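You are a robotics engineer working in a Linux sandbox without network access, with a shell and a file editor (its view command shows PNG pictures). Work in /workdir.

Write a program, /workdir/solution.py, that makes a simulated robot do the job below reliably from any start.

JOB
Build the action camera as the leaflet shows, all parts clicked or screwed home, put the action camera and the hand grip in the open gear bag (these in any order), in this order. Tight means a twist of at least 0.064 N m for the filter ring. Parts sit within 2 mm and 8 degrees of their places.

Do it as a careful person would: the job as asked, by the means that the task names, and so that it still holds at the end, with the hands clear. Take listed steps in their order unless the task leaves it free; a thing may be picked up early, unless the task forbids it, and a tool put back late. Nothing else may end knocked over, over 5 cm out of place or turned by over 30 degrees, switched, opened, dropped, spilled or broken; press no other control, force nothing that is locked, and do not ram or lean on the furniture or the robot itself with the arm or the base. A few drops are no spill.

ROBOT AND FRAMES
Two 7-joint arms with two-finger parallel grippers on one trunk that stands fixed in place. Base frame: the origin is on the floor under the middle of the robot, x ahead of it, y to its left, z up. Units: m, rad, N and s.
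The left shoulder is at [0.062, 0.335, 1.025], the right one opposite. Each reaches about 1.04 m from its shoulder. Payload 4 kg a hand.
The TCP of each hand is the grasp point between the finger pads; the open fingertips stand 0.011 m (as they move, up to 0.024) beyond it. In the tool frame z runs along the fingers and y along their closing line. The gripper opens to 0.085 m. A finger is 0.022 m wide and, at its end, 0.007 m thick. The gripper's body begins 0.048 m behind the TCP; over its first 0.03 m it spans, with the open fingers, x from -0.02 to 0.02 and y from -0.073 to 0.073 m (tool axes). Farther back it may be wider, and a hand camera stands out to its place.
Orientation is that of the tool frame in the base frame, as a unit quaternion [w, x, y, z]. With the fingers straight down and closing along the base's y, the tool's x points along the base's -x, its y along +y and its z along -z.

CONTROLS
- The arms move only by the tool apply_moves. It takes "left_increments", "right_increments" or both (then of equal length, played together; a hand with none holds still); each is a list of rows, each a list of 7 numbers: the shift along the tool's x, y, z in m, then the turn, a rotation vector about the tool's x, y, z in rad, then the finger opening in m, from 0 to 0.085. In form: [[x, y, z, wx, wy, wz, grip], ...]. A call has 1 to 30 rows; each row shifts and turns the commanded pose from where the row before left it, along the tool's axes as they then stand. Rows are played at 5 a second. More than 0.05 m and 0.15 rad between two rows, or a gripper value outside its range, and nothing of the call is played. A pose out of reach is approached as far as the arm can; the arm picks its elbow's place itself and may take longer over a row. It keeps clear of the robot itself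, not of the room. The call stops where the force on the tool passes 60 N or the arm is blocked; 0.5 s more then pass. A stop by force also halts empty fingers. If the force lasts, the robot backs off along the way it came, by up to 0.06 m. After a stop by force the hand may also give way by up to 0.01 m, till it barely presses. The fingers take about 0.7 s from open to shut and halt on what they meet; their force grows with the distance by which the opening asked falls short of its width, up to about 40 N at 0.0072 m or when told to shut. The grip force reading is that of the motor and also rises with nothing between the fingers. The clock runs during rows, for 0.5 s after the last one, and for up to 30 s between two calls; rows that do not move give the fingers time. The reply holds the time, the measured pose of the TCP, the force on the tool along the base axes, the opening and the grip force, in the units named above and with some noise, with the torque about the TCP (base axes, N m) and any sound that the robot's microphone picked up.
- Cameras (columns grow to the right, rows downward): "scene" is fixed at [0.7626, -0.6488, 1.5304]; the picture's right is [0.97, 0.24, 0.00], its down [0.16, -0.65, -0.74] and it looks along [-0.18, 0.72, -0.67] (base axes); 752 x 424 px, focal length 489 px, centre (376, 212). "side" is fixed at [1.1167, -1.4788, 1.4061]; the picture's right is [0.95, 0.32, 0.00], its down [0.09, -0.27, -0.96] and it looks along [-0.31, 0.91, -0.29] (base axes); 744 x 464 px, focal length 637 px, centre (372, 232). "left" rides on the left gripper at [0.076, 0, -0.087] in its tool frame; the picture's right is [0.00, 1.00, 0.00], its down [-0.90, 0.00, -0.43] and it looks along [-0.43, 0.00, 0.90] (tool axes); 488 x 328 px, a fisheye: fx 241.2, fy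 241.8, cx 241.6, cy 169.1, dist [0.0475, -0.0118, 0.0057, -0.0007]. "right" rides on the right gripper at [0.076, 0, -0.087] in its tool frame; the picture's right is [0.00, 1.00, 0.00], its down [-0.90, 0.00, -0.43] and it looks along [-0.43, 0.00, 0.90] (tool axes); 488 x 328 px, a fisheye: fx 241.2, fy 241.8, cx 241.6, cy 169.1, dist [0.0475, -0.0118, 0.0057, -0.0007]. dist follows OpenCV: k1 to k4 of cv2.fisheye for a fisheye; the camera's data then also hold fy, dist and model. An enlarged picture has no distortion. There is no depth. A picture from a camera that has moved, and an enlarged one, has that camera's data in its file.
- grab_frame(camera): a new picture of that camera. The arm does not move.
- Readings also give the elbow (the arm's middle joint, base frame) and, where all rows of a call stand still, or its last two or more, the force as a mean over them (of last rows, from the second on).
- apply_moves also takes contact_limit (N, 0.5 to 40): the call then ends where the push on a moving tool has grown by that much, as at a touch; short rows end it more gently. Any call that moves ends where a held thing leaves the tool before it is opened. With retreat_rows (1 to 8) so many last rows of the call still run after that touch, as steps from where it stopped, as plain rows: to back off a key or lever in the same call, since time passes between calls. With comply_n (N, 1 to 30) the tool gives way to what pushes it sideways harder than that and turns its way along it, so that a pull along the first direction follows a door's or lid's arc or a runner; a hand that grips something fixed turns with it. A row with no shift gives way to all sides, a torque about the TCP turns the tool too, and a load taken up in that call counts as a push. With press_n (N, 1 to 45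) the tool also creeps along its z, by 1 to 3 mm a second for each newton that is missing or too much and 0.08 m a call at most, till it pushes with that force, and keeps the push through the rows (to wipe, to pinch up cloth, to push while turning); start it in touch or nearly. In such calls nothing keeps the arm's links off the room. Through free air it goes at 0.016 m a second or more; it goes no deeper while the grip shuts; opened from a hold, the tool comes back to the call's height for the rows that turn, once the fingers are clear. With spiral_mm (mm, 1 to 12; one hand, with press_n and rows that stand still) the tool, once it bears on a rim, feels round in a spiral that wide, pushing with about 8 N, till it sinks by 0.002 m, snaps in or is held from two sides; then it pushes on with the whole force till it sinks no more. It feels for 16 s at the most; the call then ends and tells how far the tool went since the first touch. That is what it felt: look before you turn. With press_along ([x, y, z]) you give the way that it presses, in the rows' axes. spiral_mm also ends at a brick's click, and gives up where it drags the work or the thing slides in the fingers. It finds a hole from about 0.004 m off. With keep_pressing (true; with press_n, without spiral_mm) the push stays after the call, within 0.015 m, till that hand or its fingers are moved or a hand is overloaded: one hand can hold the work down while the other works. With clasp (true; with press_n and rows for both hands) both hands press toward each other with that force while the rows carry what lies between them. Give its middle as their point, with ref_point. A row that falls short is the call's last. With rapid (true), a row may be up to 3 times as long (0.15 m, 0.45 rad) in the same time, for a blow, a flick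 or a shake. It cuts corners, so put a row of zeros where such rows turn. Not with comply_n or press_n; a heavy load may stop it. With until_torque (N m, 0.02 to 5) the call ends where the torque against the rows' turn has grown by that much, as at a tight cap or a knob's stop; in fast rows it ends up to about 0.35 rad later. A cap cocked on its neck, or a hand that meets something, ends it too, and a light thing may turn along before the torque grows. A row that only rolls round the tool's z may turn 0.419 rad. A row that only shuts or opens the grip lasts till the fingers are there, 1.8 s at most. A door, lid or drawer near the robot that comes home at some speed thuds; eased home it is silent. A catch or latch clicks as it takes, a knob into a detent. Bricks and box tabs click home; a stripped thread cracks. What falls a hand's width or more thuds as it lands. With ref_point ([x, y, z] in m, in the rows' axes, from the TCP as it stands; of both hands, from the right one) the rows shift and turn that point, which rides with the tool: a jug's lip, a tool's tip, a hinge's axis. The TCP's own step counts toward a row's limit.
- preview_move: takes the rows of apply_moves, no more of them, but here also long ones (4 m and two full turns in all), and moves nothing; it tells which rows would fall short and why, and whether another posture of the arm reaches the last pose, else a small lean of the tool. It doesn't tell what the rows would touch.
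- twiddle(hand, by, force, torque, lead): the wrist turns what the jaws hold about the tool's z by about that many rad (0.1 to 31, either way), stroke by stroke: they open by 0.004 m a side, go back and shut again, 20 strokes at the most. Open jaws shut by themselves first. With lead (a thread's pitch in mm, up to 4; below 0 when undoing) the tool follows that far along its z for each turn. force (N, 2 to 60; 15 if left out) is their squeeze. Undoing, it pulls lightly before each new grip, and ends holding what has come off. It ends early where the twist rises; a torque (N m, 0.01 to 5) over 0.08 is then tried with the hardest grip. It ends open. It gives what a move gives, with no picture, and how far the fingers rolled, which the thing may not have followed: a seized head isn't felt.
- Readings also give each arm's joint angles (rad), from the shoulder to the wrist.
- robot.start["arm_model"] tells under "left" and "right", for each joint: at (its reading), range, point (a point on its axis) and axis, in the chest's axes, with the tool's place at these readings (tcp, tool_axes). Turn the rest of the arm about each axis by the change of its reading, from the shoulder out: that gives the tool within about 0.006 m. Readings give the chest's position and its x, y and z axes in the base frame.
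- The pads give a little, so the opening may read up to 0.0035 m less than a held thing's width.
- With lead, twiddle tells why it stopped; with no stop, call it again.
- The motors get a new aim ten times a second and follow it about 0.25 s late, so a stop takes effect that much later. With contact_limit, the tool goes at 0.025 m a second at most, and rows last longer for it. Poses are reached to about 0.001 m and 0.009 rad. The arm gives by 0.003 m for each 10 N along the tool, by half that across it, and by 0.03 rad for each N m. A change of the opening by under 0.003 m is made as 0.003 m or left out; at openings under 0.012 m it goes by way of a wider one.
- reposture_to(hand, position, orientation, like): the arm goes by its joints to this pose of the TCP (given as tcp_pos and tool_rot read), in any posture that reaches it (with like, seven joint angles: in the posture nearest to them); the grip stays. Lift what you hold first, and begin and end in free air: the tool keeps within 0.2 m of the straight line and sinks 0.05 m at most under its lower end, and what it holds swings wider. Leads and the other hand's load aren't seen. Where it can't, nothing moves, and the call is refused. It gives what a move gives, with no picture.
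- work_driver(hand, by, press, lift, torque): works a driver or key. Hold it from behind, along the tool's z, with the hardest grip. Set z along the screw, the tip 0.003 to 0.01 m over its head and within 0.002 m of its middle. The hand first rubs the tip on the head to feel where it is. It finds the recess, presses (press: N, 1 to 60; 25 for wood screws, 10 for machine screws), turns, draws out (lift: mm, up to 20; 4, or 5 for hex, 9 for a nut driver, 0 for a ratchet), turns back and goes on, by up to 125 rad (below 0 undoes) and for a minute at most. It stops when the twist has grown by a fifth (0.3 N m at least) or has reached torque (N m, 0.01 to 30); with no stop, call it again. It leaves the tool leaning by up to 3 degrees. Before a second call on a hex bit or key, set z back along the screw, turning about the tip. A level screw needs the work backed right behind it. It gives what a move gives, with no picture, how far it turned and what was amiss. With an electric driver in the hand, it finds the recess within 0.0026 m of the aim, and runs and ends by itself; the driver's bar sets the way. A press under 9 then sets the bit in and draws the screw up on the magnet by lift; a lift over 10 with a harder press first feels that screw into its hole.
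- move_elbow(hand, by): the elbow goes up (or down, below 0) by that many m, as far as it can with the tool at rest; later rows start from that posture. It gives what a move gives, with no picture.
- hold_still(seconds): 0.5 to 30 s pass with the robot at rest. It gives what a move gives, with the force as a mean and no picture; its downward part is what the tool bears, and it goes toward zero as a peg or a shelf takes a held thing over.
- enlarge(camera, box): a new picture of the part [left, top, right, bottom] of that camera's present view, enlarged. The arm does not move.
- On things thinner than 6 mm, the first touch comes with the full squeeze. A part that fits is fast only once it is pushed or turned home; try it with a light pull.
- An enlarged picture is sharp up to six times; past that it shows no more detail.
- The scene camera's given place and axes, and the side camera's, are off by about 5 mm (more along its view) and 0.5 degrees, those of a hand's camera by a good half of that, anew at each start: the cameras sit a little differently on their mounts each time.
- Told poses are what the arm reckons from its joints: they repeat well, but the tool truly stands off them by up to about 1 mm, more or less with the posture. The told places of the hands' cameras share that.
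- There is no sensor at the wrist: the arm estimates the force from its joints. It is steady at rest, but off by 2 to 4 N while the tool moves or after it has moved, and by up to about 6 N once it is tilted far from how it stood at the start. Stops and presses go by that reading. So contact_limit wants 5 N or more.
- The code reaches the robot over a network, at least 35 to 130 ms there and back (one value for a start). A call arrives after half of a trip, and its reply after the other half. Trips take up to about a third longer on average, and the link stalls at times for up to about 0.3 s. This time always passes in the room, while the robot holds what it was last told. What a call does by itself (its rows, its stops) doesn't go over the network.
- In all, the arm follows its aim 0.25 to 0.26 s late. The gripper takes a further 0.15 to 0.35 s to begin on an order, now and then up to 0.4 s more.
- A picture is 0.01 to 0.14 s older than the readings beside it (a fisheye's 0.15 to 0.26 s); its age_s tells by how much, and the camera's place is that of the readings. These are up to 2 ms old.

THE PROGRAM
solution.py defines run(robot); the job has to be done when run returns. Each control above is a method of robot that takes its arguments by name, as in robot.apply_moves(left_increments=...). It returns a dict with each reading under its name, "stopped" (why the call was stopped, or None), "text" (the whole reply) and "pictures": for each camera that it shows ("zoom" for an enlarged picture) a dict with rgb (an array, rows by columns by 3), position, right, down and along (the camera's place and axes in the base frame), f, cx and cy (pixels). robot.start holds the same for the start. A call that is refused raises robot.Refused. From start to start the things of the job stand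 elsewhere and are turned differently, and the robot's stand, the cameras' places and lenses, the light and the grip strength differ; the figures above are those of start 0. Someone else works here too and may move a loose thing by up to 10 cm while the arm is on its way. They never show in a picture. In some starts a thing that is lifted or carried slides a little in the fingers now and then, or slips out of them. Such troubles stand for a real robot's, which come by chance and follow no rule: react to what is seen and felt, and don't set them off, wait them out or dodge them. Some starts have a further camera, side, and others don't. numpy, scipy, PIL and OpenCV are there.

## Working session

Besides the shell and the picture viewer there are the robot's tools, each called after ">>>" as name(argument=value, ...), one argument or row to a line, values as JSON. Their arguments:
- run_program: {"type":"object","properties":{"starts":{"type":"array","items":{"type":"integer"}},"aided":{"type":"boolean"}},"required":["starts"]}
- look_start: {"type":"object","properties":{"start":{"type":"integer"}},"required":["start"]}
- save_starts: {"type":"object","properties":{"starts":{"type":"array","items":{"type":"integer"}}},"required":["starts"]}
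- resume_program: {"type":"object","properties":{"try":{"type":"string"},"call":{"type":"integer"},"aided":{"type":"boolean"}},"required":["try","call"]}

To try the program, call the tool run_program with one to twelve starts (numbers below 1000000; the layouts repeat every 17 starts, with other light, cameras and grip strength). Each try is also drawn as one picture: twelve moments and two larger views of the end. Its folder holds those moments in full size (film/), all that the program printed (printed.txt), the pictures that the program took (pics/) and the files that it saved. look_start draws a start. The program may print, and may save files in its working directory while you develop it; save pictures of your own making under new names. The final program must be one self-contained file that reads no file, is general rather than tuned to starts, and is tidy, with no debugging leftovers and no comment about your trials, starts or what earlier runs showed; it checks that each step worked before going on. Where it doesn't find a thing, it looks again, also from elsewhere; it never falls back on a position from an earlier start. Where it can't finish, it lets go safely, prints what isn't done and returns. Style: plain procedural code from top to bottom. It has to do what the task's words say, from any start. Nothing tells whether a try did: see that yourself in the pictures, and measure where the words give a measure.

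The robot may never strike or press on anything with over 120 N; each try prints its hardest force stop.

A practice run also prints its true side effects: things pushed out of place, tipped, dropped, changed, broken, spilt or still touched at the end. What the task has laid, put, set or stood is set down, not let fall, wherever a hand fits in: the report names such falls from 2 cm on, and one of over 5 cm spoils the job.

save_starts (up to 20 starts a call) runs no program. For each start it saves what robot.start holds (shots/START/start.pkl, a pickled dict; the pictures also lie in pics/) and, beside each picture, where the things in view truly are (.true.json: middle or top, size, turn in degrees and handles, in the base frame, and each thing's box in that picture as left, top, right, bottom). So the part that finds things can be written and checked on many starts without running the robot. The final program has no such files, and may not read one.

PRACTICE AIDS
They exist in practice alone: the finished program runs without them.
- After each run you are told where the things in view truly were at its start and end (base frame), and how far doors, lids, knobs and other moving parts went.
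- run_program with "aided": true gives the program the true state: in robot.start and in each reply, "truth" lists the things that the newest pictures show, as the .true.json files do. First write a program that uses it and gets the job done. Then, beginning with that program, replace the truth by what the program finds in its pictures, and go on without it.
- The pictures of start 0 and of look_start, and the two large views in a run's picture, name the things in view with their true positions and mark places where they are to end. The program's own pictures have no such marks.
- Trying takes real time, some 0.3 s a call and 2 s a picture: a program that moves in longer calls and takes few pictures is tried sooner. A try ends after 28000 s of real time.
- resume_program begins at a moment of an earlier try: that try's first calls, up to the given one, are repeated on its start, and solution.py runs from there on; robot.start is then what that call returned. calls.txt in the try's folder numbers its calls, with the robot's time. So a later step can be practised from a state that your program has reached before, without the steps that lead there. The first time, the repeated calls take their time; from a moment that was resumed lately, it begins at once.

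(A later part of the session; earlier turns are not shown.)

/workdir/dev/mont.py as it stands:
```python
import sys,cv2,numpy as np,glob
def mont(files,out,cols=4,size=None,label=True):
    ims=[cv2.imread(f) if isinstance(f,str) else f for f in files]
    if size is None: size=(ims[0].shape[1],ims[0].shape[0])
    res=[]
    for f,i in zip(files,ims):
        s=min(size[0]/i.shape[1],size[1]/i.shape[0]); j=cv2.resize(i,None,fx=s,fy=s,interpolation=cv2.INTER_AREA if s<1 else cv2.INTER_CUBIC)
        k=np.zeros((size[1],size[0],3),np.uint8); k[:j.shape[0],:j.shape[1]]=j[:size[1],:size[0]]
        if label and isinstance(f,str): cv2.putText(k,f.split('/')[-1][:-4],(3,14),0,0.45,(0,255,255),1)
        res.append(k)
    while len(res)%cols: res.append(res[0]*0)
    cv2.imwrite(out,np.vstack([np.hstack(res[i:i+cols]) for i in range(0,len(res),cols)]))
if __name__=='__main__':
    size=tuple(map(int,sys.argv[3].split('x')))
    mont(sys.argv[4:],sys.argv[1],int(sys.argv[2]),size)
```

```bash
cd /workdir; ls -la . src dev runs; wc -l src/*.py dev/*.py
```

```text
.:
total 44
drwxr-xr-x  8 agent agent 4096 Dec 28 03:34 .
drwxr-xr-x 22 root  root  4096 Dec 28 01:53 ..
drwxr-xr-x  2 agent agent 4096 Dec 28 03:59 dev
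drwxr-xr-x  2 agent agent 4096 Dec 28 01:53 pics
drwxr-xr-x 21 agent agent 4096 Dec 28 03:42 runs
drwxr-xr-x 19 agent agent 4096 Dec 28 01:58 shots
-rw-r--r--  1 agent agent 8730 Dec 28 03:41 solution.py
drwxr-xr-x  2 agent agent 4096 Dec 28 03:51 src
drwxr-xr-x  3 agent agent 4096 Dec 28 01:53 start0

dev:
total 132
drwxr-xr-x 2 agent agent  4096 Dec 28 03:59 .
drwxr-xr-x 8 agent agent  4096 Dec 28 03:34 ..
-rw-r--r-- 1 agent agent  4080 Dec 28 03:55 ba.py
-rw-r--r-- 1 agent agent  2246 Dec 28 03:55 ba1.py
-rw-r--r-- 1 agent agent  3464 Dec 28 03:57 ba2.py
-rw-r--r-- 1 agent agent  1104 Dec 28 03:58 ba3.py
-rw-r--r-- 1 agent agent  3719 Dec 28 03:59 ba4.py
-rw-r--r-- 1 agent agent  1695 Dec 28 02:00 base0.py
-rw-r--r-- 1 agent agent  3929 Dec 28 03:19 base1.py
-rw-r--r-- 1 agent agent  5930 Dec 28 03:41 collect.py
-rw-r--r-- 1 agent agent   521 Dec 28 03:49 data.py
-rw-r--r-- 1 agent agent   884 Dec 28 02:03 mont.py
-rw-r--r-- 1 agent agent  3355 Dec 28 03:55 mounts.pkl
-rw-r--r-- 1 agent agent 18662 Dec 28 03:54 own.pkl
-rw-r--r-- 1 agent agent  2997 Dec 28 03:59 padmounts.pkl
-rw-r--r-- 1 agent agent   859 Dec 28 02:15 rect.py
-rw-r--r-- 1 agent agent  1011 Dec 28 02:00 t1.py
-rw-r--r-- 1 agent agent  1936 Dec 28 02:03 t2.py
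-rw-r--r-- 1 agent agent  2120 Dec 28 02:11 t3.py
-rw-r--r-- 1 agent agent  2359 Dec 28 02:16 t4.py
-rw-r--r-- 1 agent agent  1845 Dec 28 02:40 t5.py
-rw-r--r-- 1 agent agent  1431 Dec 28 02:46 t6.py
-rw-r--r-- 1 agent agent  2618 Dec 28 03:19 t7.py
-rw-r--r-- 1 agent agent  2062 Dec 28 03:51 v1.py
-rw-r--r-- 1 agent agent   523 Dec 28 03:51 v2.py
-rw-r--r-- 1 agent agent  2126 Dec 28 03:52 v3.py
-rw-r--r-- 1 agent agent   695 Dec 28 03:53 v4.py
-rw-r--r-- 1 agent agent  2627 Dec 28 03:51 vis.py

runs:
total 84
drwxr-xr-x 21 agent agent 4096 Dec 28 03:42 .
drwxr-xr-x  8 agent agent 4096 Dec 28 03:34 ..
drwxr-xr-x  4 agent agent 4096 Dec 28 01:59 002_start0
drwxr-xr-x  4 agent agent 4096 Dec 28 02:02 003_start2
drwxr-xr-x  4 agent agent 4096 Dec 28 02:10 004_start4
drwxr-xr-x  4 agent agent 4096 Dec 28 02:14 005_start4
drwxr-xr-x  4 agent agent 4096 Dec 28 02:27 006_start4
drwxr-xr-x  4 agent agent 4096 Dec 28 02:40 007_start4
drwxr-xr-x  4 agent agent 4096 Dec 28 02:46 008_start4
drwxr-xr-x  4 agent agent 4096 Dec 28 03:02 009_start4
drwxr-xr-x  4 agent agent 4096 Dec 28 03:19 010_start4
drwxr-xr-x  4 agent agent 4096 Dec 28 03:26 011_start4
drwxr-xr-x  4 agent agent 4096 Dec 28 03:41 012_start17
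drwxr-xr-x  4 agent agent 4096 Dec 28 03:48 013_start18
drwxr-xr-x  4 agent agent 4096 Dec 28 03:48 013_start19
drwxr-xr-x  4 agent agent 4096 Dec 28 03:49 013_start20
drwxr-xr-x  4 agent agent 4096 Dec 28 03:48 013_start21
drwxr-xr-x  4 agent agent 4096 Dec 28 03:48 013_start22
drwxr-xr-x  4 agent agent 4096 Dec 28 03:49 013_start23
drwxr-xr-x  4 agent agent 4096 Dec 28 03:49 013_start24
drwxr-xr-x  4 agent agent 4096 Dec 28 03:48 013_start25

src:
total 32
drwxr-xr-x 2 agent agent 4096 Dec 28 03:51 .
drwxr-xr-x 8 agent agent 4096 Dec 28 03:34 ..
-rw-r--r-- 1 agent agent 2800 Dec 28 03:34 a_geom.py
-rw-r--r-- 1 agent agent 5526 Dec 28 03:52 b_shapes.py
-rw-r--r-- 1 agent agent 3360 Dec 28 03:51 d_fit.py
-rw-r--r-- 1 agent agent 5340 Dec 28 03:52 e_search.py
   88 src/a_geom.py
  106 src/b_shapes.py
   68 src/d_fit.py
  101 src/e_search.py
   61 dev/ba.py
   30 dev/ba1.py
   48 dev/ba2.py
   23 dev/ba3.py
   48 dev/ba4.py
   33 dev/base0.py
   79 dev/base1.py
  102 dev/collect.py
    9 dev/data.py
   15 dev/mont.py
   15 dev/rect.py
   20 dev/t1.py
   40 dev/t2.py
   34 dev/t3.py
   46 dev/t4.py
   38 dev/t5.py
   30 dev/t6.py
   52 dev/t7.py
   40 dev/v1.py
    7 dev/v2.py
   37 dev/v3.py
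   11 dev/v4.py
   44 dev/vis.py
 1225 total
```

```bash
cd /workdir; cat src/a_geom.py src/b_shapes.py
```

```text
import cv2
import numpy as np
from scipy.spatial.transform import Rotation

MM = 0.001
UP = np.array([0.0, 0.0, 1.0])
HANDS = ("left", "right")
SHOULDER = {"left": np.array([0.062, 0.335, 1.025]), "right": np.array([0.062, -0.335, 1.025])}
UPPER_ARM, FOREARM, WRIST = 0.4208, 0.3143, 0.3095
OPEN = 0.085

state = {}


def shift(*xyz):
    pose = np.eye(4)
    pose[:3, 3] = np.ravel(xyz)
    return pose


def turn(*rotvec):
    pose = np.eye(4)
    pose[:3, :3] = cv2.Rodrigues(np.ravel(rotvec).astype(float))[0]
    return pose


def inverse(pose):
    return np.linalg.inv(pose)


def carry(pose, points):
    return points @ pose[:3, :3].T + pose[:3, 3]


def rotvec_of(pose):
    return Rotation.from_matrix(pose[:3, :3]).as_rotvec()


def unit(v):
    return v / np.maximum(np.linalg.norm(v, axis=-1, keepdims=True), 1e-12)


def wrap(angle):
    return (angle + np.pi) % (2 * np.pi) - np.pi


def swing(a, b):
    """Rotation vector of the shortest turn from direction a to direction b."""
    axis = np.cross(a, b)
    return unit(axis) * np.arctan2(np.linalg.norm(axis), a @ b)


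def fingers_down(yaw):
    return turn(0, 0, yaw) @ np.diag([-1.0, 1.0, -1.0, 1.0])


def lean_and_yaw(tool):
    lean = swing(-UP, tool[:3, 2])
    upright = turn(-lean) @ tool
    return lean, np.arctan2(-upright[0, 1], upright[1, 1])


def fingertip(opening):
    """How far the fingertips stand beyond the TCP."""
    return np.sqrt(0.05715**2 - (opening / 2 - 0.0055) ** 2) - 0.033


def posture(hand, tool):
    """Stretch, bearing, wrist bend and wrist roll of the arm with its elbow up."""
    span = tool[:3, 3] - WRIST * tool[:3, 2] - SHOULDER[hand]
    stretch, bearing = np.linalg.norm(span), np.arctan2(span[1], span[0])
    inner = np.arccos(np.clip((stretch**2 + FOREARM**2 - UPPER_ARM**2) / (2 * stretch * FOREARM), -1, 1))
    slope = np.arcsin(span[2] / stretch) - inner
    forearm = np.array([np.cos(slope) * np.cos(bearing), np.cos(slope) * np.sin(bearing), np.sin(slope)])
    x, y, z = forearm @ tool[:3, :3]
    return stretch, bearing, np.arccos(z), np.arctan2(y, x)


def between(hand, start, goal, step=0.04, twist=0.13):
    """Tool poses along a straight line; the wrist rolls the way that avoids its stop."""
    (lean0, yaw0), (lean1, yaw1) = lean_and_yaw(start), lean_and_yaw(goal)
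    (_, bearing0, _, roll0), (_, bearing1, _, roll1) = posture(hand, start), posture(hand, goal)
    guess = roll1 - roll0 + bearing1 - bearing0
    yaw = guess + wrap(yaw1 - yaw0 - guess)
    way = goal[:3, 3] - start[:3, 3]
    count = int(max(np.linalg.norm(way) / step, np.hypot(yaw, np.linalg.norm(lean1 - lean0)) / twist)) + 1
    return [shift(start[:3, 3] + t * way) @ turn(lean0 + t * (lean1 - lean0)) @ fingers_down(yaw0 + t * yaw)
            for t in np.linspace(0, 1, count + 1)[1:]]


# ---------------------------------------------------------------- shapes
# A shape holds convex solids (rows of planes), edge samples (point, tangent, the normals of the two
# faces that meet there, 1 if seen only as an outline) and paint samples (point, normal, colour).

COLOURS = ("dark", "grey", "white", "blue", "navy", "orange", "teal", "red", "yellow", "pale", "any")


def oblong(length, width, cut=(0, 0), x=0.0):
    a, b = length / 2, width / 2
    half = [(a, cut[1] - b), (a, b - cut[1])] if not cut[0] else [
        (a - cut[0], -b), (a, cut[1] - b), (a, b - cut[1]), (a - cut[0], b)]
    return np.vstack([half, -np.array(half)]) + (x, 0)


def circle(diameter, x=0.0, count=24):
    angle = np.arange(count) * 2 * np.pi / count
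    return np.c_[np.cos(angle), np.sin(angle)] * diameter / 2 / np.cos(np.pi / count) + (x, 0)


def edge_samples(a, b, normal_a, normal_b, spacing, outline_only=False):
    count = max(1, int(np.linalg.norm(b - a) / spacing))
    points = a + np.outer((np.arange(count) + 0.5) / count, b - a)
    return np.hstack([points * MM, np.tile([*unit(b - a), *normal_a, *normal_b, outline_only], (count, 1))])


def paint_samples(corners, normal, colour, spacing):
    """Samples on a band just inside the border of a face."""
    middle, ends = corners.mean(0), np.roll(corners, -1, 0)
    points = [a + (b - a) * t for a, b in zip(corners, ends)
              for t in np.arange(0.5, np.linalg.norm(b - a) / spacing + 0.5) / np.ceil(np.linalg.norm(b - a) / spacing)]
    points = middle + 0.75 * (np.array(points) - middle)
    return np.hstack([points * MM, np.tile([*normal, COLOURS.index(colour)], (len(points), 1))])


def block(outline, levels, colour="any", spacing=2.0):
    """A convex upright solid. A level is a height, or a height and how far the outline is set in there; in mm."""
    outward = unit(np.roll(outline, -1, 0) - outline)[:, ::-1] * (1, -1)
    mitre = outward + np.roll(outward, 1, 0)
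    mitre /= (mitre * outward).sum(1, keepdims=True)
    levels = [level if isinstance(level, tuple) else (level, 0) for level in levels]
    loops = [np.c_[outline - inset * mitre, np.full(len(outline), z)] for z, inset in levels]
    bands = [unit(np.cross(np.roll(a, -1, 0) - a, b - a)) for a, b in zip(loops, loops[1:])]
    faces = [np.tile(-UP, (len(outline), 1)), *bands, np.tile(UP, (len(outline), 1))]
    edges = []
    paint = [paint_samples(loops[0], -UP, colour, 3 * spacing), paint_samples(loops[-1], UP, colour, 3 * spacing)]
    for i in range(len(outline)):
        j = (i + 1) % len(outline)
        for k, loop in enumerate(loops):
            edges.append(edge_samples(loop[i], loop[j], faces[k][i], faces[k + 1][i], spacing))
        for low, high, band in zip(loops, loops[1:], bands):
            if high[0, 2] - low[0, 2] > spacing:
                edges.append(edge_samples(low[j], high[j], band[i], band[j], spacing, len(outline) > 8))
                paint.append(paint_samples(np.array([low[i], low[j], high[j], high[i]]), band[i], colour, 20 * spacing))
    planes = [np.c_[band, (band * loop).sum(1) * MM] for band, loop in zip(bands, loops)]
    planes = np.vstack([*planes, [*-UP, -levels[0][0] * MM], [*UP, levels[-1][0] * MM]])
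    return {"solids": [planes], "edges": np.vstack(edges), "paint": np.vstack(paint)}


def mark(outline, z, colour=None, spacing=2.0):
    """An outline drawn on an upward face; of two corners, a line."""
    corners = np.c_[outline, np.full(len(outline), z)]
    ends = np.roll(corners, -1, 0) if len(corners) > 2 else corners[1:]
    edges = [edge_samples(a, b, UP, UP, spacing) for a, b in zip(corners, ends)]
    paint = paint_samples(corners, UP, colour, 3 * spacing) if colour else np.zeros((0, 7))
    return {"solids": [], "edges": np.vstack(edges), "paint": paint}


def moved(pose, shape):
    spin, edges, paint = pose[:3, :3].T, shape["edges"].copy(), shape["paint"].copy()
    edges[:, :3], paint[:, :3] = carry(pose, edges[:, :3]), carry(pose, paint[:, :3])
    edges[:, 3:12] = (edges[:, 3:12].reshape(-1, 3) @ spin).reshape(-1, 9)
    paint[:, 3:6] = paint[:, 3:6] @ spin
    solids = [np.c_[s[:, :3] @ spin, s[:, 3] + s[:, :3] @ spin @ pose[:3, 3]] for s in shape["solids"]]
    return {"solids": solids, "edges": edges, "paint": paint}


def joined(*shapes):
    return {"solids": [solid for shape in shapes for solid in shape["solids"]],
            "edges": np.vstack([shape["edges"] for shape in shapes]),
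            "paint": np.vstack([shape["paint"] for shape in shapes])}


def hidden(points, eye, solids, margin=0.0):
    """Which points have a solid, grown by margin, between them and the eye."""
    result = np.zeros(len(points), bool)
    for planes in solids:
        outside = points @ planes[:, :3].T - planes[:, 3] - margin
        rate = (eye - points) @ planes[:, :3].T
        crossing = -outside / np.where(rate == 0, 1e-12, rate)
        enter = np.where(rate < 0, crossing, 0).max(1)
        leave = np.where(rate >= 0, crossing, 1).min(1)
        result |= leave > np.maximum(enter, 0)
    return result


def visible_edges(shape, eye):
    edges = shape["edges"]
    ray = unit(eye - edges[:, :3])
    a, b = (ray * edges[:, 6:9]).sum(1), (ray * edges[:, 9:12]).sum(1)
    # Beside a face seen almost edge-on, only its outer border can be told.
    crease = np.minimum(a, b) > 0.06
    outline = (a * b < 0) & (np.maximum(a, b) > 0)
    edges = edges[outline | (crease & (edges[:, 12] == 0))]
    return edges[~hidden(edges[:, :3], eye, shape["solids"], -0.15 * MM)]
```

```bash
cd /workdir; cat src/d_fit.py src/e_search.py
```

```text
# ---------------------------------------------------------------- fitting shapes to pictures

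def camera_of(picture):
    return picture["tool"] @ state["mount"][picture["hand"]]


def pixels(picture, points):
    """Pixel places of points given in the camera's frame."""
    return points[..., :2] / np.maximum(points[..., 2:], 1e-3) * picture["f"] + picture["centre"]


def inside(picture, places, margin=0):
    size = picture["image"].shape[1::-1]
    return ((places > margin) & (places < np.subtract(size, 1 + margin))).all(-1)


def edge_offsets(picture, places, normals, blur):
    """Offset along each normal to the sharp edges near it, and the trust in that offset."""
    steps = np.arange(-int(2.5 * blur) - 7, int(2.5 * blur) + 8)
    lines = places[:, None] + steps[:, None] * normals[:, None]
    tangents = normals[:, None, ::-1] * (1, -1)
    profile = sum(cv2.remap(picture["image"], (lines + k * tangents).astype(np.float32), None, cv2.INTER_LINEAR,
                            borderMode=cv2.BORDER_REPLICATE) for k in (-3, -1.5, 0, 1.5, 3)) / 5
    slope = profile[:, 2:] - profile[:, :-2]
    steep = np.linalg.norm(slope, axis=2)
    here, before, after = steep[:, 4:-4], steep[:, 3:-5], steep[:, 5:-3]
    # A shadow's border is as steep a few pixels to both sides; a thing's edge isn't.
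    sharp = (here - np.minimum(steep[:, :-8], steep[:, 8:]) * 1.3) / (profile[:, 5:-5].mean(2) + 25)
    strength = np.where((here >= before) & (here > after), np.clip((sharp - 0.02) / 0.1, 0, 1), 0)
    place = steps[5:-5] + 0.5 * (before - after) / np.minimum(before + after - 2 * here, -1e-6)
    weight = strength * np.exp(-0.5 * (np.where(strength > 0, place, 0) / blur) ** 2)
    total = weight.sum(1)
    return (weight * place).sum(1) / (total + 1e-9), np.minimum(total, 1)


def edge_terms(shape, pose, picture, blur, others=()):
    """Normal equations for a small move of the shape in its own frame, and the trust in each edge."""
    camera = camera_of(picture)
    view = inverse(camera) @ pose
    edges = visible_edges(shape, inverse(view)[:3, 3])
    world = carry(pose, edges[:, :3])
    edges = edges[~hidden(world, camera[:3, 3], [*others, *picture["blinds"]], 0.5 * MM)]
    edges = edges[inside(picture, pixels(picture, carry(view, edges[:, :3])), 4)]
    if not len(edges):
        return np.zeros((6, 6)), np.zeros(6), np.zeros(0)
    points = carry(view, edges[:, :3])
    places = pixels(picture, points)
    along = pixels(picture, carry(view, edges[:, :3] + MM * edges[:, 3:6])) - places
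    normals = unit(along)[:, ::-1] * (1, -1)
    offsets, trust = edge_offsets(picture, places, normals, blur)
    scale = picture["f"] / points[:, 2:]
    push = np.c_[normals, -(normals * points[:, :2]).sum(1) / points[:, 2]] * scale @ view[:3, :3]
    slopes = np.c_[push, np.cross(edges[:, :3], push)]
    # Edges seen end-on crowd their samples together and count for less.
    weight = trust * np.linalg.norm(along, axis=1) / (scale[:, 0] * MM) / (4 * blur**2)
    return slopes.T * weight @ slopes, slopes.T * weight @ offsets, trust


def motion(step):
    return shift(step[:3]) @ turn(step[3:])


def adjoint(pose):
    """Takes a small move given in a frame at pose to the same move in the outer frame."""
    spin = pose[:3, :3]
    return np.block([[spin, np.cross(pose[:3, 3], spin.T).T], [np.zeros((3, 3)), spin]])


# ---------------------------------------------------------------- searching pictures for shapes

BINS = 12


def sharp_edges(image):
    """Mask of the sharp edges in a picture, and the direction across each."""
    dx, dy = cv2.Sobel(image, -1, 1, 0, scale=0.25), cv2.Sobel(image, -1, 0, 1, scale=0.25)
    xx, xy, yy = (cv2.GaussianBlur((a * b).sum(2), (0, 0), 0.8) for a, b in ((dx, dx), (dx, dy), (dy, dy)))
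    angle = 0.5 * np.arctan2(2 * xy, xx - yy)
    steep = np.linalg.norm(dx * np.cos(angle)[..., None] + dy * np.sin(angle)[..., None], axis=2)
    rows, columns = np.indices(steep.shape, np.float32)
    beside = {k: cv2.remap(steep, columns + k * np.cos(angle), rows + k * np.sin(angle), cv2.INTER_LINEAR)
              for k in (-4, -1, 1, 4)}
    rise = steep - 1.3 * np.minimum(beside[-4], beside[4])
    mask = (steep >= np.maximum(beside[-1], beside[1])) & (rise > 0.05 * (image.mean(2) + 25))
    mask &= steep > 2.5 * np.percentile(steep, 30)
    _, labels, stats, _ = cv2.connectedComponentsWithStats(mask.astype(np.uint8))
    return mask & (stats[labels, cv2.CC_STAT_AREA] >= 8), angle


def edge_distances(picture):
    """For each edge direction, how many pixels away the nearest such edge is."""
    if "distances" not in picture:
        mask, angle = sharp_edges(picture["image"])
        picture["distances"] = np.array([
            cv2.distanceTransform((~mask | (np.cos(2 * (angle - np.pi * k / BINS)) < 0.8)).astype(np.uint8), cv2.DIST_L2, 3)
            for k in range(BINS)])
    return picture["distances"]


def thinned(samples, count):
    return samples[np.random.default_rng(0).permutation(len(samples))[:count]].astype(np.float32)


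def look_up(picture, maps, layer, views, points):
    """Values of the maps where the points fall in each view, and whether they fall inside."""
    height, width = maps.shape[1:]
    x, y, z = (views[:, k, :3] @ points.T + views[:, k, 3:] for k in range(3))
    scale = np.float32(picture["f"]) / np.maximum(z, np.float32(0.01))
    column, row = ((v * scale + np.float32(c + 0.5)).astype(np.int32) for v, c in zip((x, y), picture["centre"]))
    within = (column >= 0) & (column < width) & (row >= 0) & (row < height)
    index = (layer(x / z, y / z) * height + row) * width + column
    return maps.take(index, mode="clip"), within & picture["free"].take(row * width + column, mode="clip"), scale


def edge_match(shape, poses, picture, tolerance, count):
    edges = thinned(shape["edges"], count)
    views = (inverse(camera_of(picture)) @ poses).astype(np.float32)
    eyes = -(views[:, None, :3, 3] @ views[:, :3, :3])[:, 0]
    a, b = (eyes @ edges[:, k:k + 3].T > (edges[:, :3] * edges[:, k:k + 3]).sum(1) for k in (6, 9))
    dx, dy, dz = (views[:, k, :3] @ edges[:, 3:6].T for k in range(3))

    def direction(x, y):
        return np.rint(np.arctan2(x * dz - dx, dy - y * dz) * np.float32(BINS / np.pi)).astype(np.int32) % BINS

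    distance, within, scale = look_up(picture, edge_distances(picture), direction, views, edges[:, :3])
    closeness = 1 / (1 + np.minimum(distance / (scale * np.float32(tolerance) + 0.7), 10) ** 2)
    seen = within & ((a != b) | (a & (edges[:, 12] == 0)))
    return ((closeness - np.float32(0.35)) * seen).sum(1) / (shape["edges"][:, 12] == 0).mean() / len(edges)


def match(shape, poses, pictures, tolerance, count):
    chunks = np.array_split(poses, len(poses) * count // 100000 + 1)
    return np.concatenate([sum(edge_match(shape, chunk, picture, tolerance, count) for picture in pictures) for chunk in chunks])


def nudged(poses, steps, middle):
    """The poses shifted, and turned about the shape's middle, along the outer frame's axes."""
    spin = Rotation.from_rotvec(steps[:, 3:]).as_matrix()
    result = poses.copy()
    result[:, :3, :3] = spin @ poses[:, :3, :3]
    result[:, :3, 3] += steps[:, :3] + (poses[:, :3, :3] - result[:, :3, :3]) @ middle
    return result


def search(shape, starts, pictures, tolerance, limits, keep=12, finest=0.3 * MM):
    """Breeds the starts, each within the limits, toward the poses that match best; returns those, best first."""
    points = shape["edges"][:, :3]
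    middle = (points.min(0) + points.max(0)) / 2
    radius = np.linalg.norm(points - middle, axis=1).mean()
    probes = np.c_[thinned(points, 8), np.ones(8)].T
    random = np.random.default_rng(0)
    parent, steps = np.arange(len(starts)), np.zeros((len(starts), 6))
    while True:
        poses = nudged(starts[parent], steps, middle)
        score = match(shape, poses, pictures, tolerance, int(np.clip(30 * radius / tolerance, 150, 400)))
        places, best = poses[:, :3] @ probes, []
        while len(best) < keep and score.max() > -np.inf:
            best.append(score.argmax())
            score[np.linalg.norm(places - places[best[-1]], axis=1).mean(1) < 1.5 * tolerance] = -np.inf
        if tolerance < finest:
            return poses[best]
        brood = np.repeat(best, (240 / np.sqrt(1 + np.arange(len(best)))).astype(int))
        jitter = random.normal(size=(len(brood), 6)) * random.uniform(0.3, 1.3, (len(brood), 1))
        jitter *= tolerance * np.array([1, 1, 1.5, 1.5 / radius, 1.5 / radius, 1 / radius])
        parent = parent[np.r_[best, brood]]
        steps = np.vstack([steps[best], np.clip(steps[brood] + jitter, -limits, limits)])
        tolerance *= 0.78
```

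```bash
cd /workdir; cat dev/collect.py dev/data.py dev/vis.py
```

```text
import pickle
REC=[]
def ask(method, **args):
    reply = getattr(state["robot"], method)(**args)
    if "left_tcp_pos" in reply:
        state["reading"] = reply
    return reply
def tcp(hand):
    w, x, y, z = state["reading"][hand + "_tool_rot"]
    return shift(state["reading"][hand + "_tcp_pos"]) @ turn(Rotation.from_quat([x, y, z, w]).as_rotvec())
def rows_through(start, poses, opening):
    rows = []
    for pose in poses:
        step = inverse(start) @ pose
        rows.append([float(v) for v in (*step[:3, 3], *rotvec_of(step), opening)])
        start = pose
    return rows
def go(hand, goal, opening=None):
    if opening is not None: state['open'][hand]=opening
    poses=between(hand,state['aim'][hand],goal)
    rows=rows_through(state['aim'][hand],poses+[goal],state['open'][hand])
    for i in range(0,len(rows),30):
        r=ask('apply_moves',**{hand+'_increments':rows[i:i+30]})
        if r['stopped']: print('STOP',r['stopped']); break
    state['aim'][hand]=goal
    e=np.linalg.norm(tcp(hand)[:3,3]-goal[:3,3])
    if e>0.003 or r['stopped']:
        print('short',hand,round(e,4),np.round(posture(hand,goal),2),r[hand+'_joint angles']); state['aim'][hand]=tcp(hand)
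MOUNT=shift(0.076,0,-0.087)@turn(0,-np.radians(25.5),0)@turn(0,0,np.pi/2)
def fish(P):
    r=np.hypot(P[0],P[1])+1e-12; t=np.arctan2(r,P[2]); td=t*(1+0.0475*t**2-0.0118*t**4+0.0057*t**6-0.0007*t**8)
    return np.array([241.6+241.2*td*P[0]/r,169.1+241.8*td*P[1]/r])
def rec(tag,hand,reply,key):
    pic={k:v for k,v in reply['pictures'][key].items() if k!='rgb'}
    rd=state['reading']
    REC.append(dict(tag=tag,hand=hand,key=key,pic=pic,truth=reply.get('truth'),reading={k:v for k,v in rd.items() if k.startswith(('left_','right_'))},aim=dict(state['aim']),open=dict(state['open'])))
    for t in reply.get('truth') or []: state['T'][t['name']]=t
def zoom(tag,hand,P,half):
    c=carry(inverse(tcp(hand)@MOUNT),np.array(P,float)); u=fish(c); s=int(np.clip(245*half/np.linalg.norm(c),41,160))
    u=np.clip(u,s,[488-s,328-s]).astype(int)
    rec(tag,hand,ask('enlarge',camera=hand,box=[int(u[0]-s),int(u[1]-s),int(u[0]+s),int(u[1]+s)]),'zoom')
def view(hand,target,dist,roll,lean_out,side=0.0,off=0.24):
    d=np.array(target)-SHOULDER[hand]; b=np.arctan2(d[1],d[0])
    while True:
        R=turn(0,0,b)@turn(side,-lean_out,0)@fingers_down(np.pi+roll)
        T=shift(target)@R@shift(-(np.array([0.076,0,-0.087])+dist*np.array([-np.sin(off),0,np.cos(off)])))
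        if posture(hand,T)[0]<0.715 or lean_out>0.8: return T
        lean_out+=0.05
def park(hand):
    s=1 if hand=='left' else -1
    go(hand,shift(0.33,0.40*s,1.10)@fingers_down(np.pi+0.24*s))
def run(robot):
    state.update(robot=robot,reading=robot.start,T={t['name']:t for t in robot.start['truth']})
    state['aim']={h:tcp(h) for h in HANDS}; state['open']={h:OPEN for h in HANDS}
    rng=np.random.default_rng(int(abs(robot.start['left_tcp_pos'][0])*1e4))
    for h in HANDS: park(h)
    rec('scene',None,ask('grab_frame',camera='scene'),'scene')
    T=state['T']
    for hand in HANDS:
        s=1 if hand=='left' else -1
        for i,(tg,dist,lean) in enumerate([((0.42,0.13*s,0.76),0.40,0.24),((0.68,0.22 if s>0 else -0.13,0.76),0.43,0.55)]):
            go(hand,view(hand,tg,dist,0,lean),OPEN)
            rec('wide%d'%i,hand,ask('grab_frame',camera=hand),hand)
            rec('tile%d'%i,hand,ask('enlarge',camera=hand,box=[112,0,372,260]),'zoom')
        c=np.array(T['action camera']['centre'])
        B=shift(T['open gear bag']['centre'][:2]+[0.75])@turn(0,0,np.radians(T['memory card']['yaw']))@shift(0.235,-0.31,0)
        spots=carry(B,np.array([[y,x,0] for x in(-0.04,0,0.04) for y in np.arange(-0.2,0.21,0.02)]))
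        spots=[q for q in spots if np.linalg.norm(q-SHOULDER[hand])<0.75]
        q=max(spots,key=lambda q:min(np.linalg.norm(q[:2]-t['centre'][:2]) for n,t in T.items() if 'board' not in n))
        go(hand,view(hand,q,0.29,0.0,0.0,off=0.6))
        for w in (0.085,0.06,0.035,0.012):
            go(hand,state['aim'][hand],w); ask('hold_still',seconds=0.8)
            zoom('pads',hand,carry(tcp(hand),np.array([0,0,0.0])),max(w/2+0.022,0.03))
        go(hand,state['aim'][hand],OPEN)
        for roll in (-2.0,-0.7,0.7,2.0):
            go(hand,view(hand,c,0.23,roll,0.0,off=0.3)); zoom('orbit',hand,c,0.06)
        go(hand,shift(0,0,0.1)@state['aim'][hand])
        for name,t in list(T.items()):
            if 'size' not in t or name in('leaflet','work board') or 'board' in name or 'leaf' in name: continue
            c=np.array(t['centre'])
            if min(HANDS,key=lambda h:np.linalg.norm(c-SHOULDER[h]))!=hand: continue
            half=max(t['size'])/2+0.022; roll=rng.uniform(-2,2)
            g=np.array(T['hand grip']['centre']); near=np.linalg.norm(g[:2]-c[:2])<0.15
            go(hand,view(hand,c,0.26 if near else 0.23,roll,0.0,side=rng.choice([-0.3,0.3]))); zoom('far '+name,hand,c,half)
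            hi=state['aim'][hand]
            go(hand,view(hand,c,0.26 if near else 0.185,roll,0.0,off=0.44)); zoom('near '+name,hand,c,half)
            go(hand,hi)
            if name=='memory card':
                d=c-SHOULDER[hand]; r0=wrap(np.radians(t['yaw'])-np.arctan2(d[1],d[0])+np.pi/2); r0=r0 if abs(r0)<np.pi/2 else wrap(r0+np.pi)
                if abs(r0)<0.9:
                    pass
                for r1 in (r0-np.pi/2,r0+np.pi/2):
                    go(hand,view(hand,c,0.27,np.clip(r1,-2.2,2.2),0.0,off=0.5)); zoom('face '+name,hand,c,half)
        if hand=='left':
            c=np.array(T['open gear bag']['centre']); c[2]=0.85
            for side in(-0.25,0.25):
                go(hand,view(hand,c,0.30,0,0.6,side=side)); zoom('bag',hand,c,0.13)
        p=state['aim'][hand]; go(hand,shift(0.4-p[0,3],0,1.05-p[2,3])@p) if p[2,3]>1 else go(hand,shift(0,0,1.0-p[2,3])@p)
        park(hand)
    pickle.dump((REC,T),open('rec.pkl','wb'))
    print(len(REC),'pictures',state['reading']['time'])
import pickle,glob,cv2,numpy as np,sys,os
sys.path.insert(0,'/workdir/src')
def dataset(run):
    REC,T=pickle.load(open(run+'/rec.pkl','rb'))
    files=[f for f in sorted(glob.glob(run+'/pics/*.png'),key=lambda f:int(os.path.basename(f).split('_')[0])) if not os.path.basename(f).startswith('000_')]
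    assert len(files)==len(REC)
    for r,f in zip(REC,files): r['file']=f; r['pic']['rgb']=cv2.imread(f)[...,::-1].copy()
    return REC,T
RUNS=sorted([os.path.dirname(f) for f in glob.glob('/workdir/runs/*/rec.pkl')])
import sys; sys.path.insert(0,'/workdir/dev')
from data import *
from mont import mont
import glob as _g
for _f in sorted(_g.glob('/workdir/src/[a-f]_*.py')): exec(compile(open(_f).read(),_f,'exec'))
np.set_printoptions(precision=3,suppress=True,linewidth=200)
NOM=shift(0.076,0,-0.087)@turn(0,-np.radians(25.5),0)@turn(0,0,np.pi/2)
def cpose(p):
    C=np.eye(4); C[:3,:3]=Rotation.from_matrix(np.array([p['right'],p['down'],p['along']]).T).as_matrix(); C[:3,3]=p['position']; return C
def load(run):
    R,T=dataset(run); st={}
    for h in HANDS:
        rs=[r for r in R if r['hand']==h]
        off=np.median([(cpose(r['pic'])@inverse(NOM))[:3,3]-r['reading'][h+'_tcp_pos'] for r in rs],0)
        for r in rs:
            p=r['pic']
            r.update(tool=shift(-off)@cpose(p)@inverse(NOM),f=p['f'],centre=np.array([p['cx']-.5,p['cy']-.5]),image=cv2.GaussianBlur(p['rgb'].astype(np.float32),(0,0),0.7),blinds=[],w=r['reading'][h+'_gripper_width'],rgb=p['rgb'])
    state['mount']={h:NOM.copy() for h in HANDS}
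    return R,T
def true_pose(t):
    return shift(t['centre'])@turn(0,0,np.radians(t['yaw']))@shift(0,0,-t['size'][2]/2)
def overlay(pic,items,s=1,gamma=0.6,blur=1.0):
    im=np.ascontiguousarray((255*(pic['rgb']/255.)**gamma).astype('uint8')[...,::-1]); im=cv2.resize(im,None,fx=s,fy=s,interpolation=cv2.INTER_CUBIC)
    cam=camera_of(pic)
    for shape,pose in items:
        view=inverse(cam)@pose; e=visible_edges(shape,inverse(view)[:3,3])
        e=e[~hidden(carry(pose,e[:,:3]),cam[:3,3],pic['blinds'],0.0005)]
        u=pixels(pic,carry(view,e[:,:3])); k=inside(pic,u,0); e=e[k]; u=u[k]
        if not len(u): continue
        n=unit(pixels(pic,carry(view,e[:,:3]+MM*e[:,3:6]))-u)[:,::-1]*(1,-1)
        o,t=edge_offsets(pic,u,n,blur)
        for q,tt in zip(u,t):
            cv2.circle(im,tuple(int(v) for v in np.round(((q+.5)*s-.5)*16)),20,(0,255,0) if tt>0.4 else (0,0,255),-1,cv2.LINE_AA,4)
    return im
def rectify(pic,pose,half=(45,30),s=10):
    xs=((np.arange(2*half[0]*s)+.5)/s-half[0])*MM; ys=-((np.arange(2*half[1]*s)+.5)/s-half[1])*MM
    X,Y=np.meshgrid(xs,ys); P=carry(inverse(camera_of(pic))@pose,np.dstack([X,Y,0*X]))
    return cv2.remap(pic['rgb'],pixels(pic,P).astype(np.float32),None,cv2.INTER_CUBIC)
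def grid(im,half,s,gamma=0.5):
    im=np.ascontiguousarray((255*(np.clip(im,0,255)/255.)**gamma).astype('uint8')[...,::-1])
    for x in range(-half[0]//5*5,half[0],5):
        for y in range(-half[1]//5*5,half[1],5):
            cv2.circle(im,(int((x+half[0])*s),int((half[1]-y)*s)),2 if x%10==0 and y%10==0 else 1,(0,0,255) if x==0 or y==0 else (0,255,255),-1)
    return im
```

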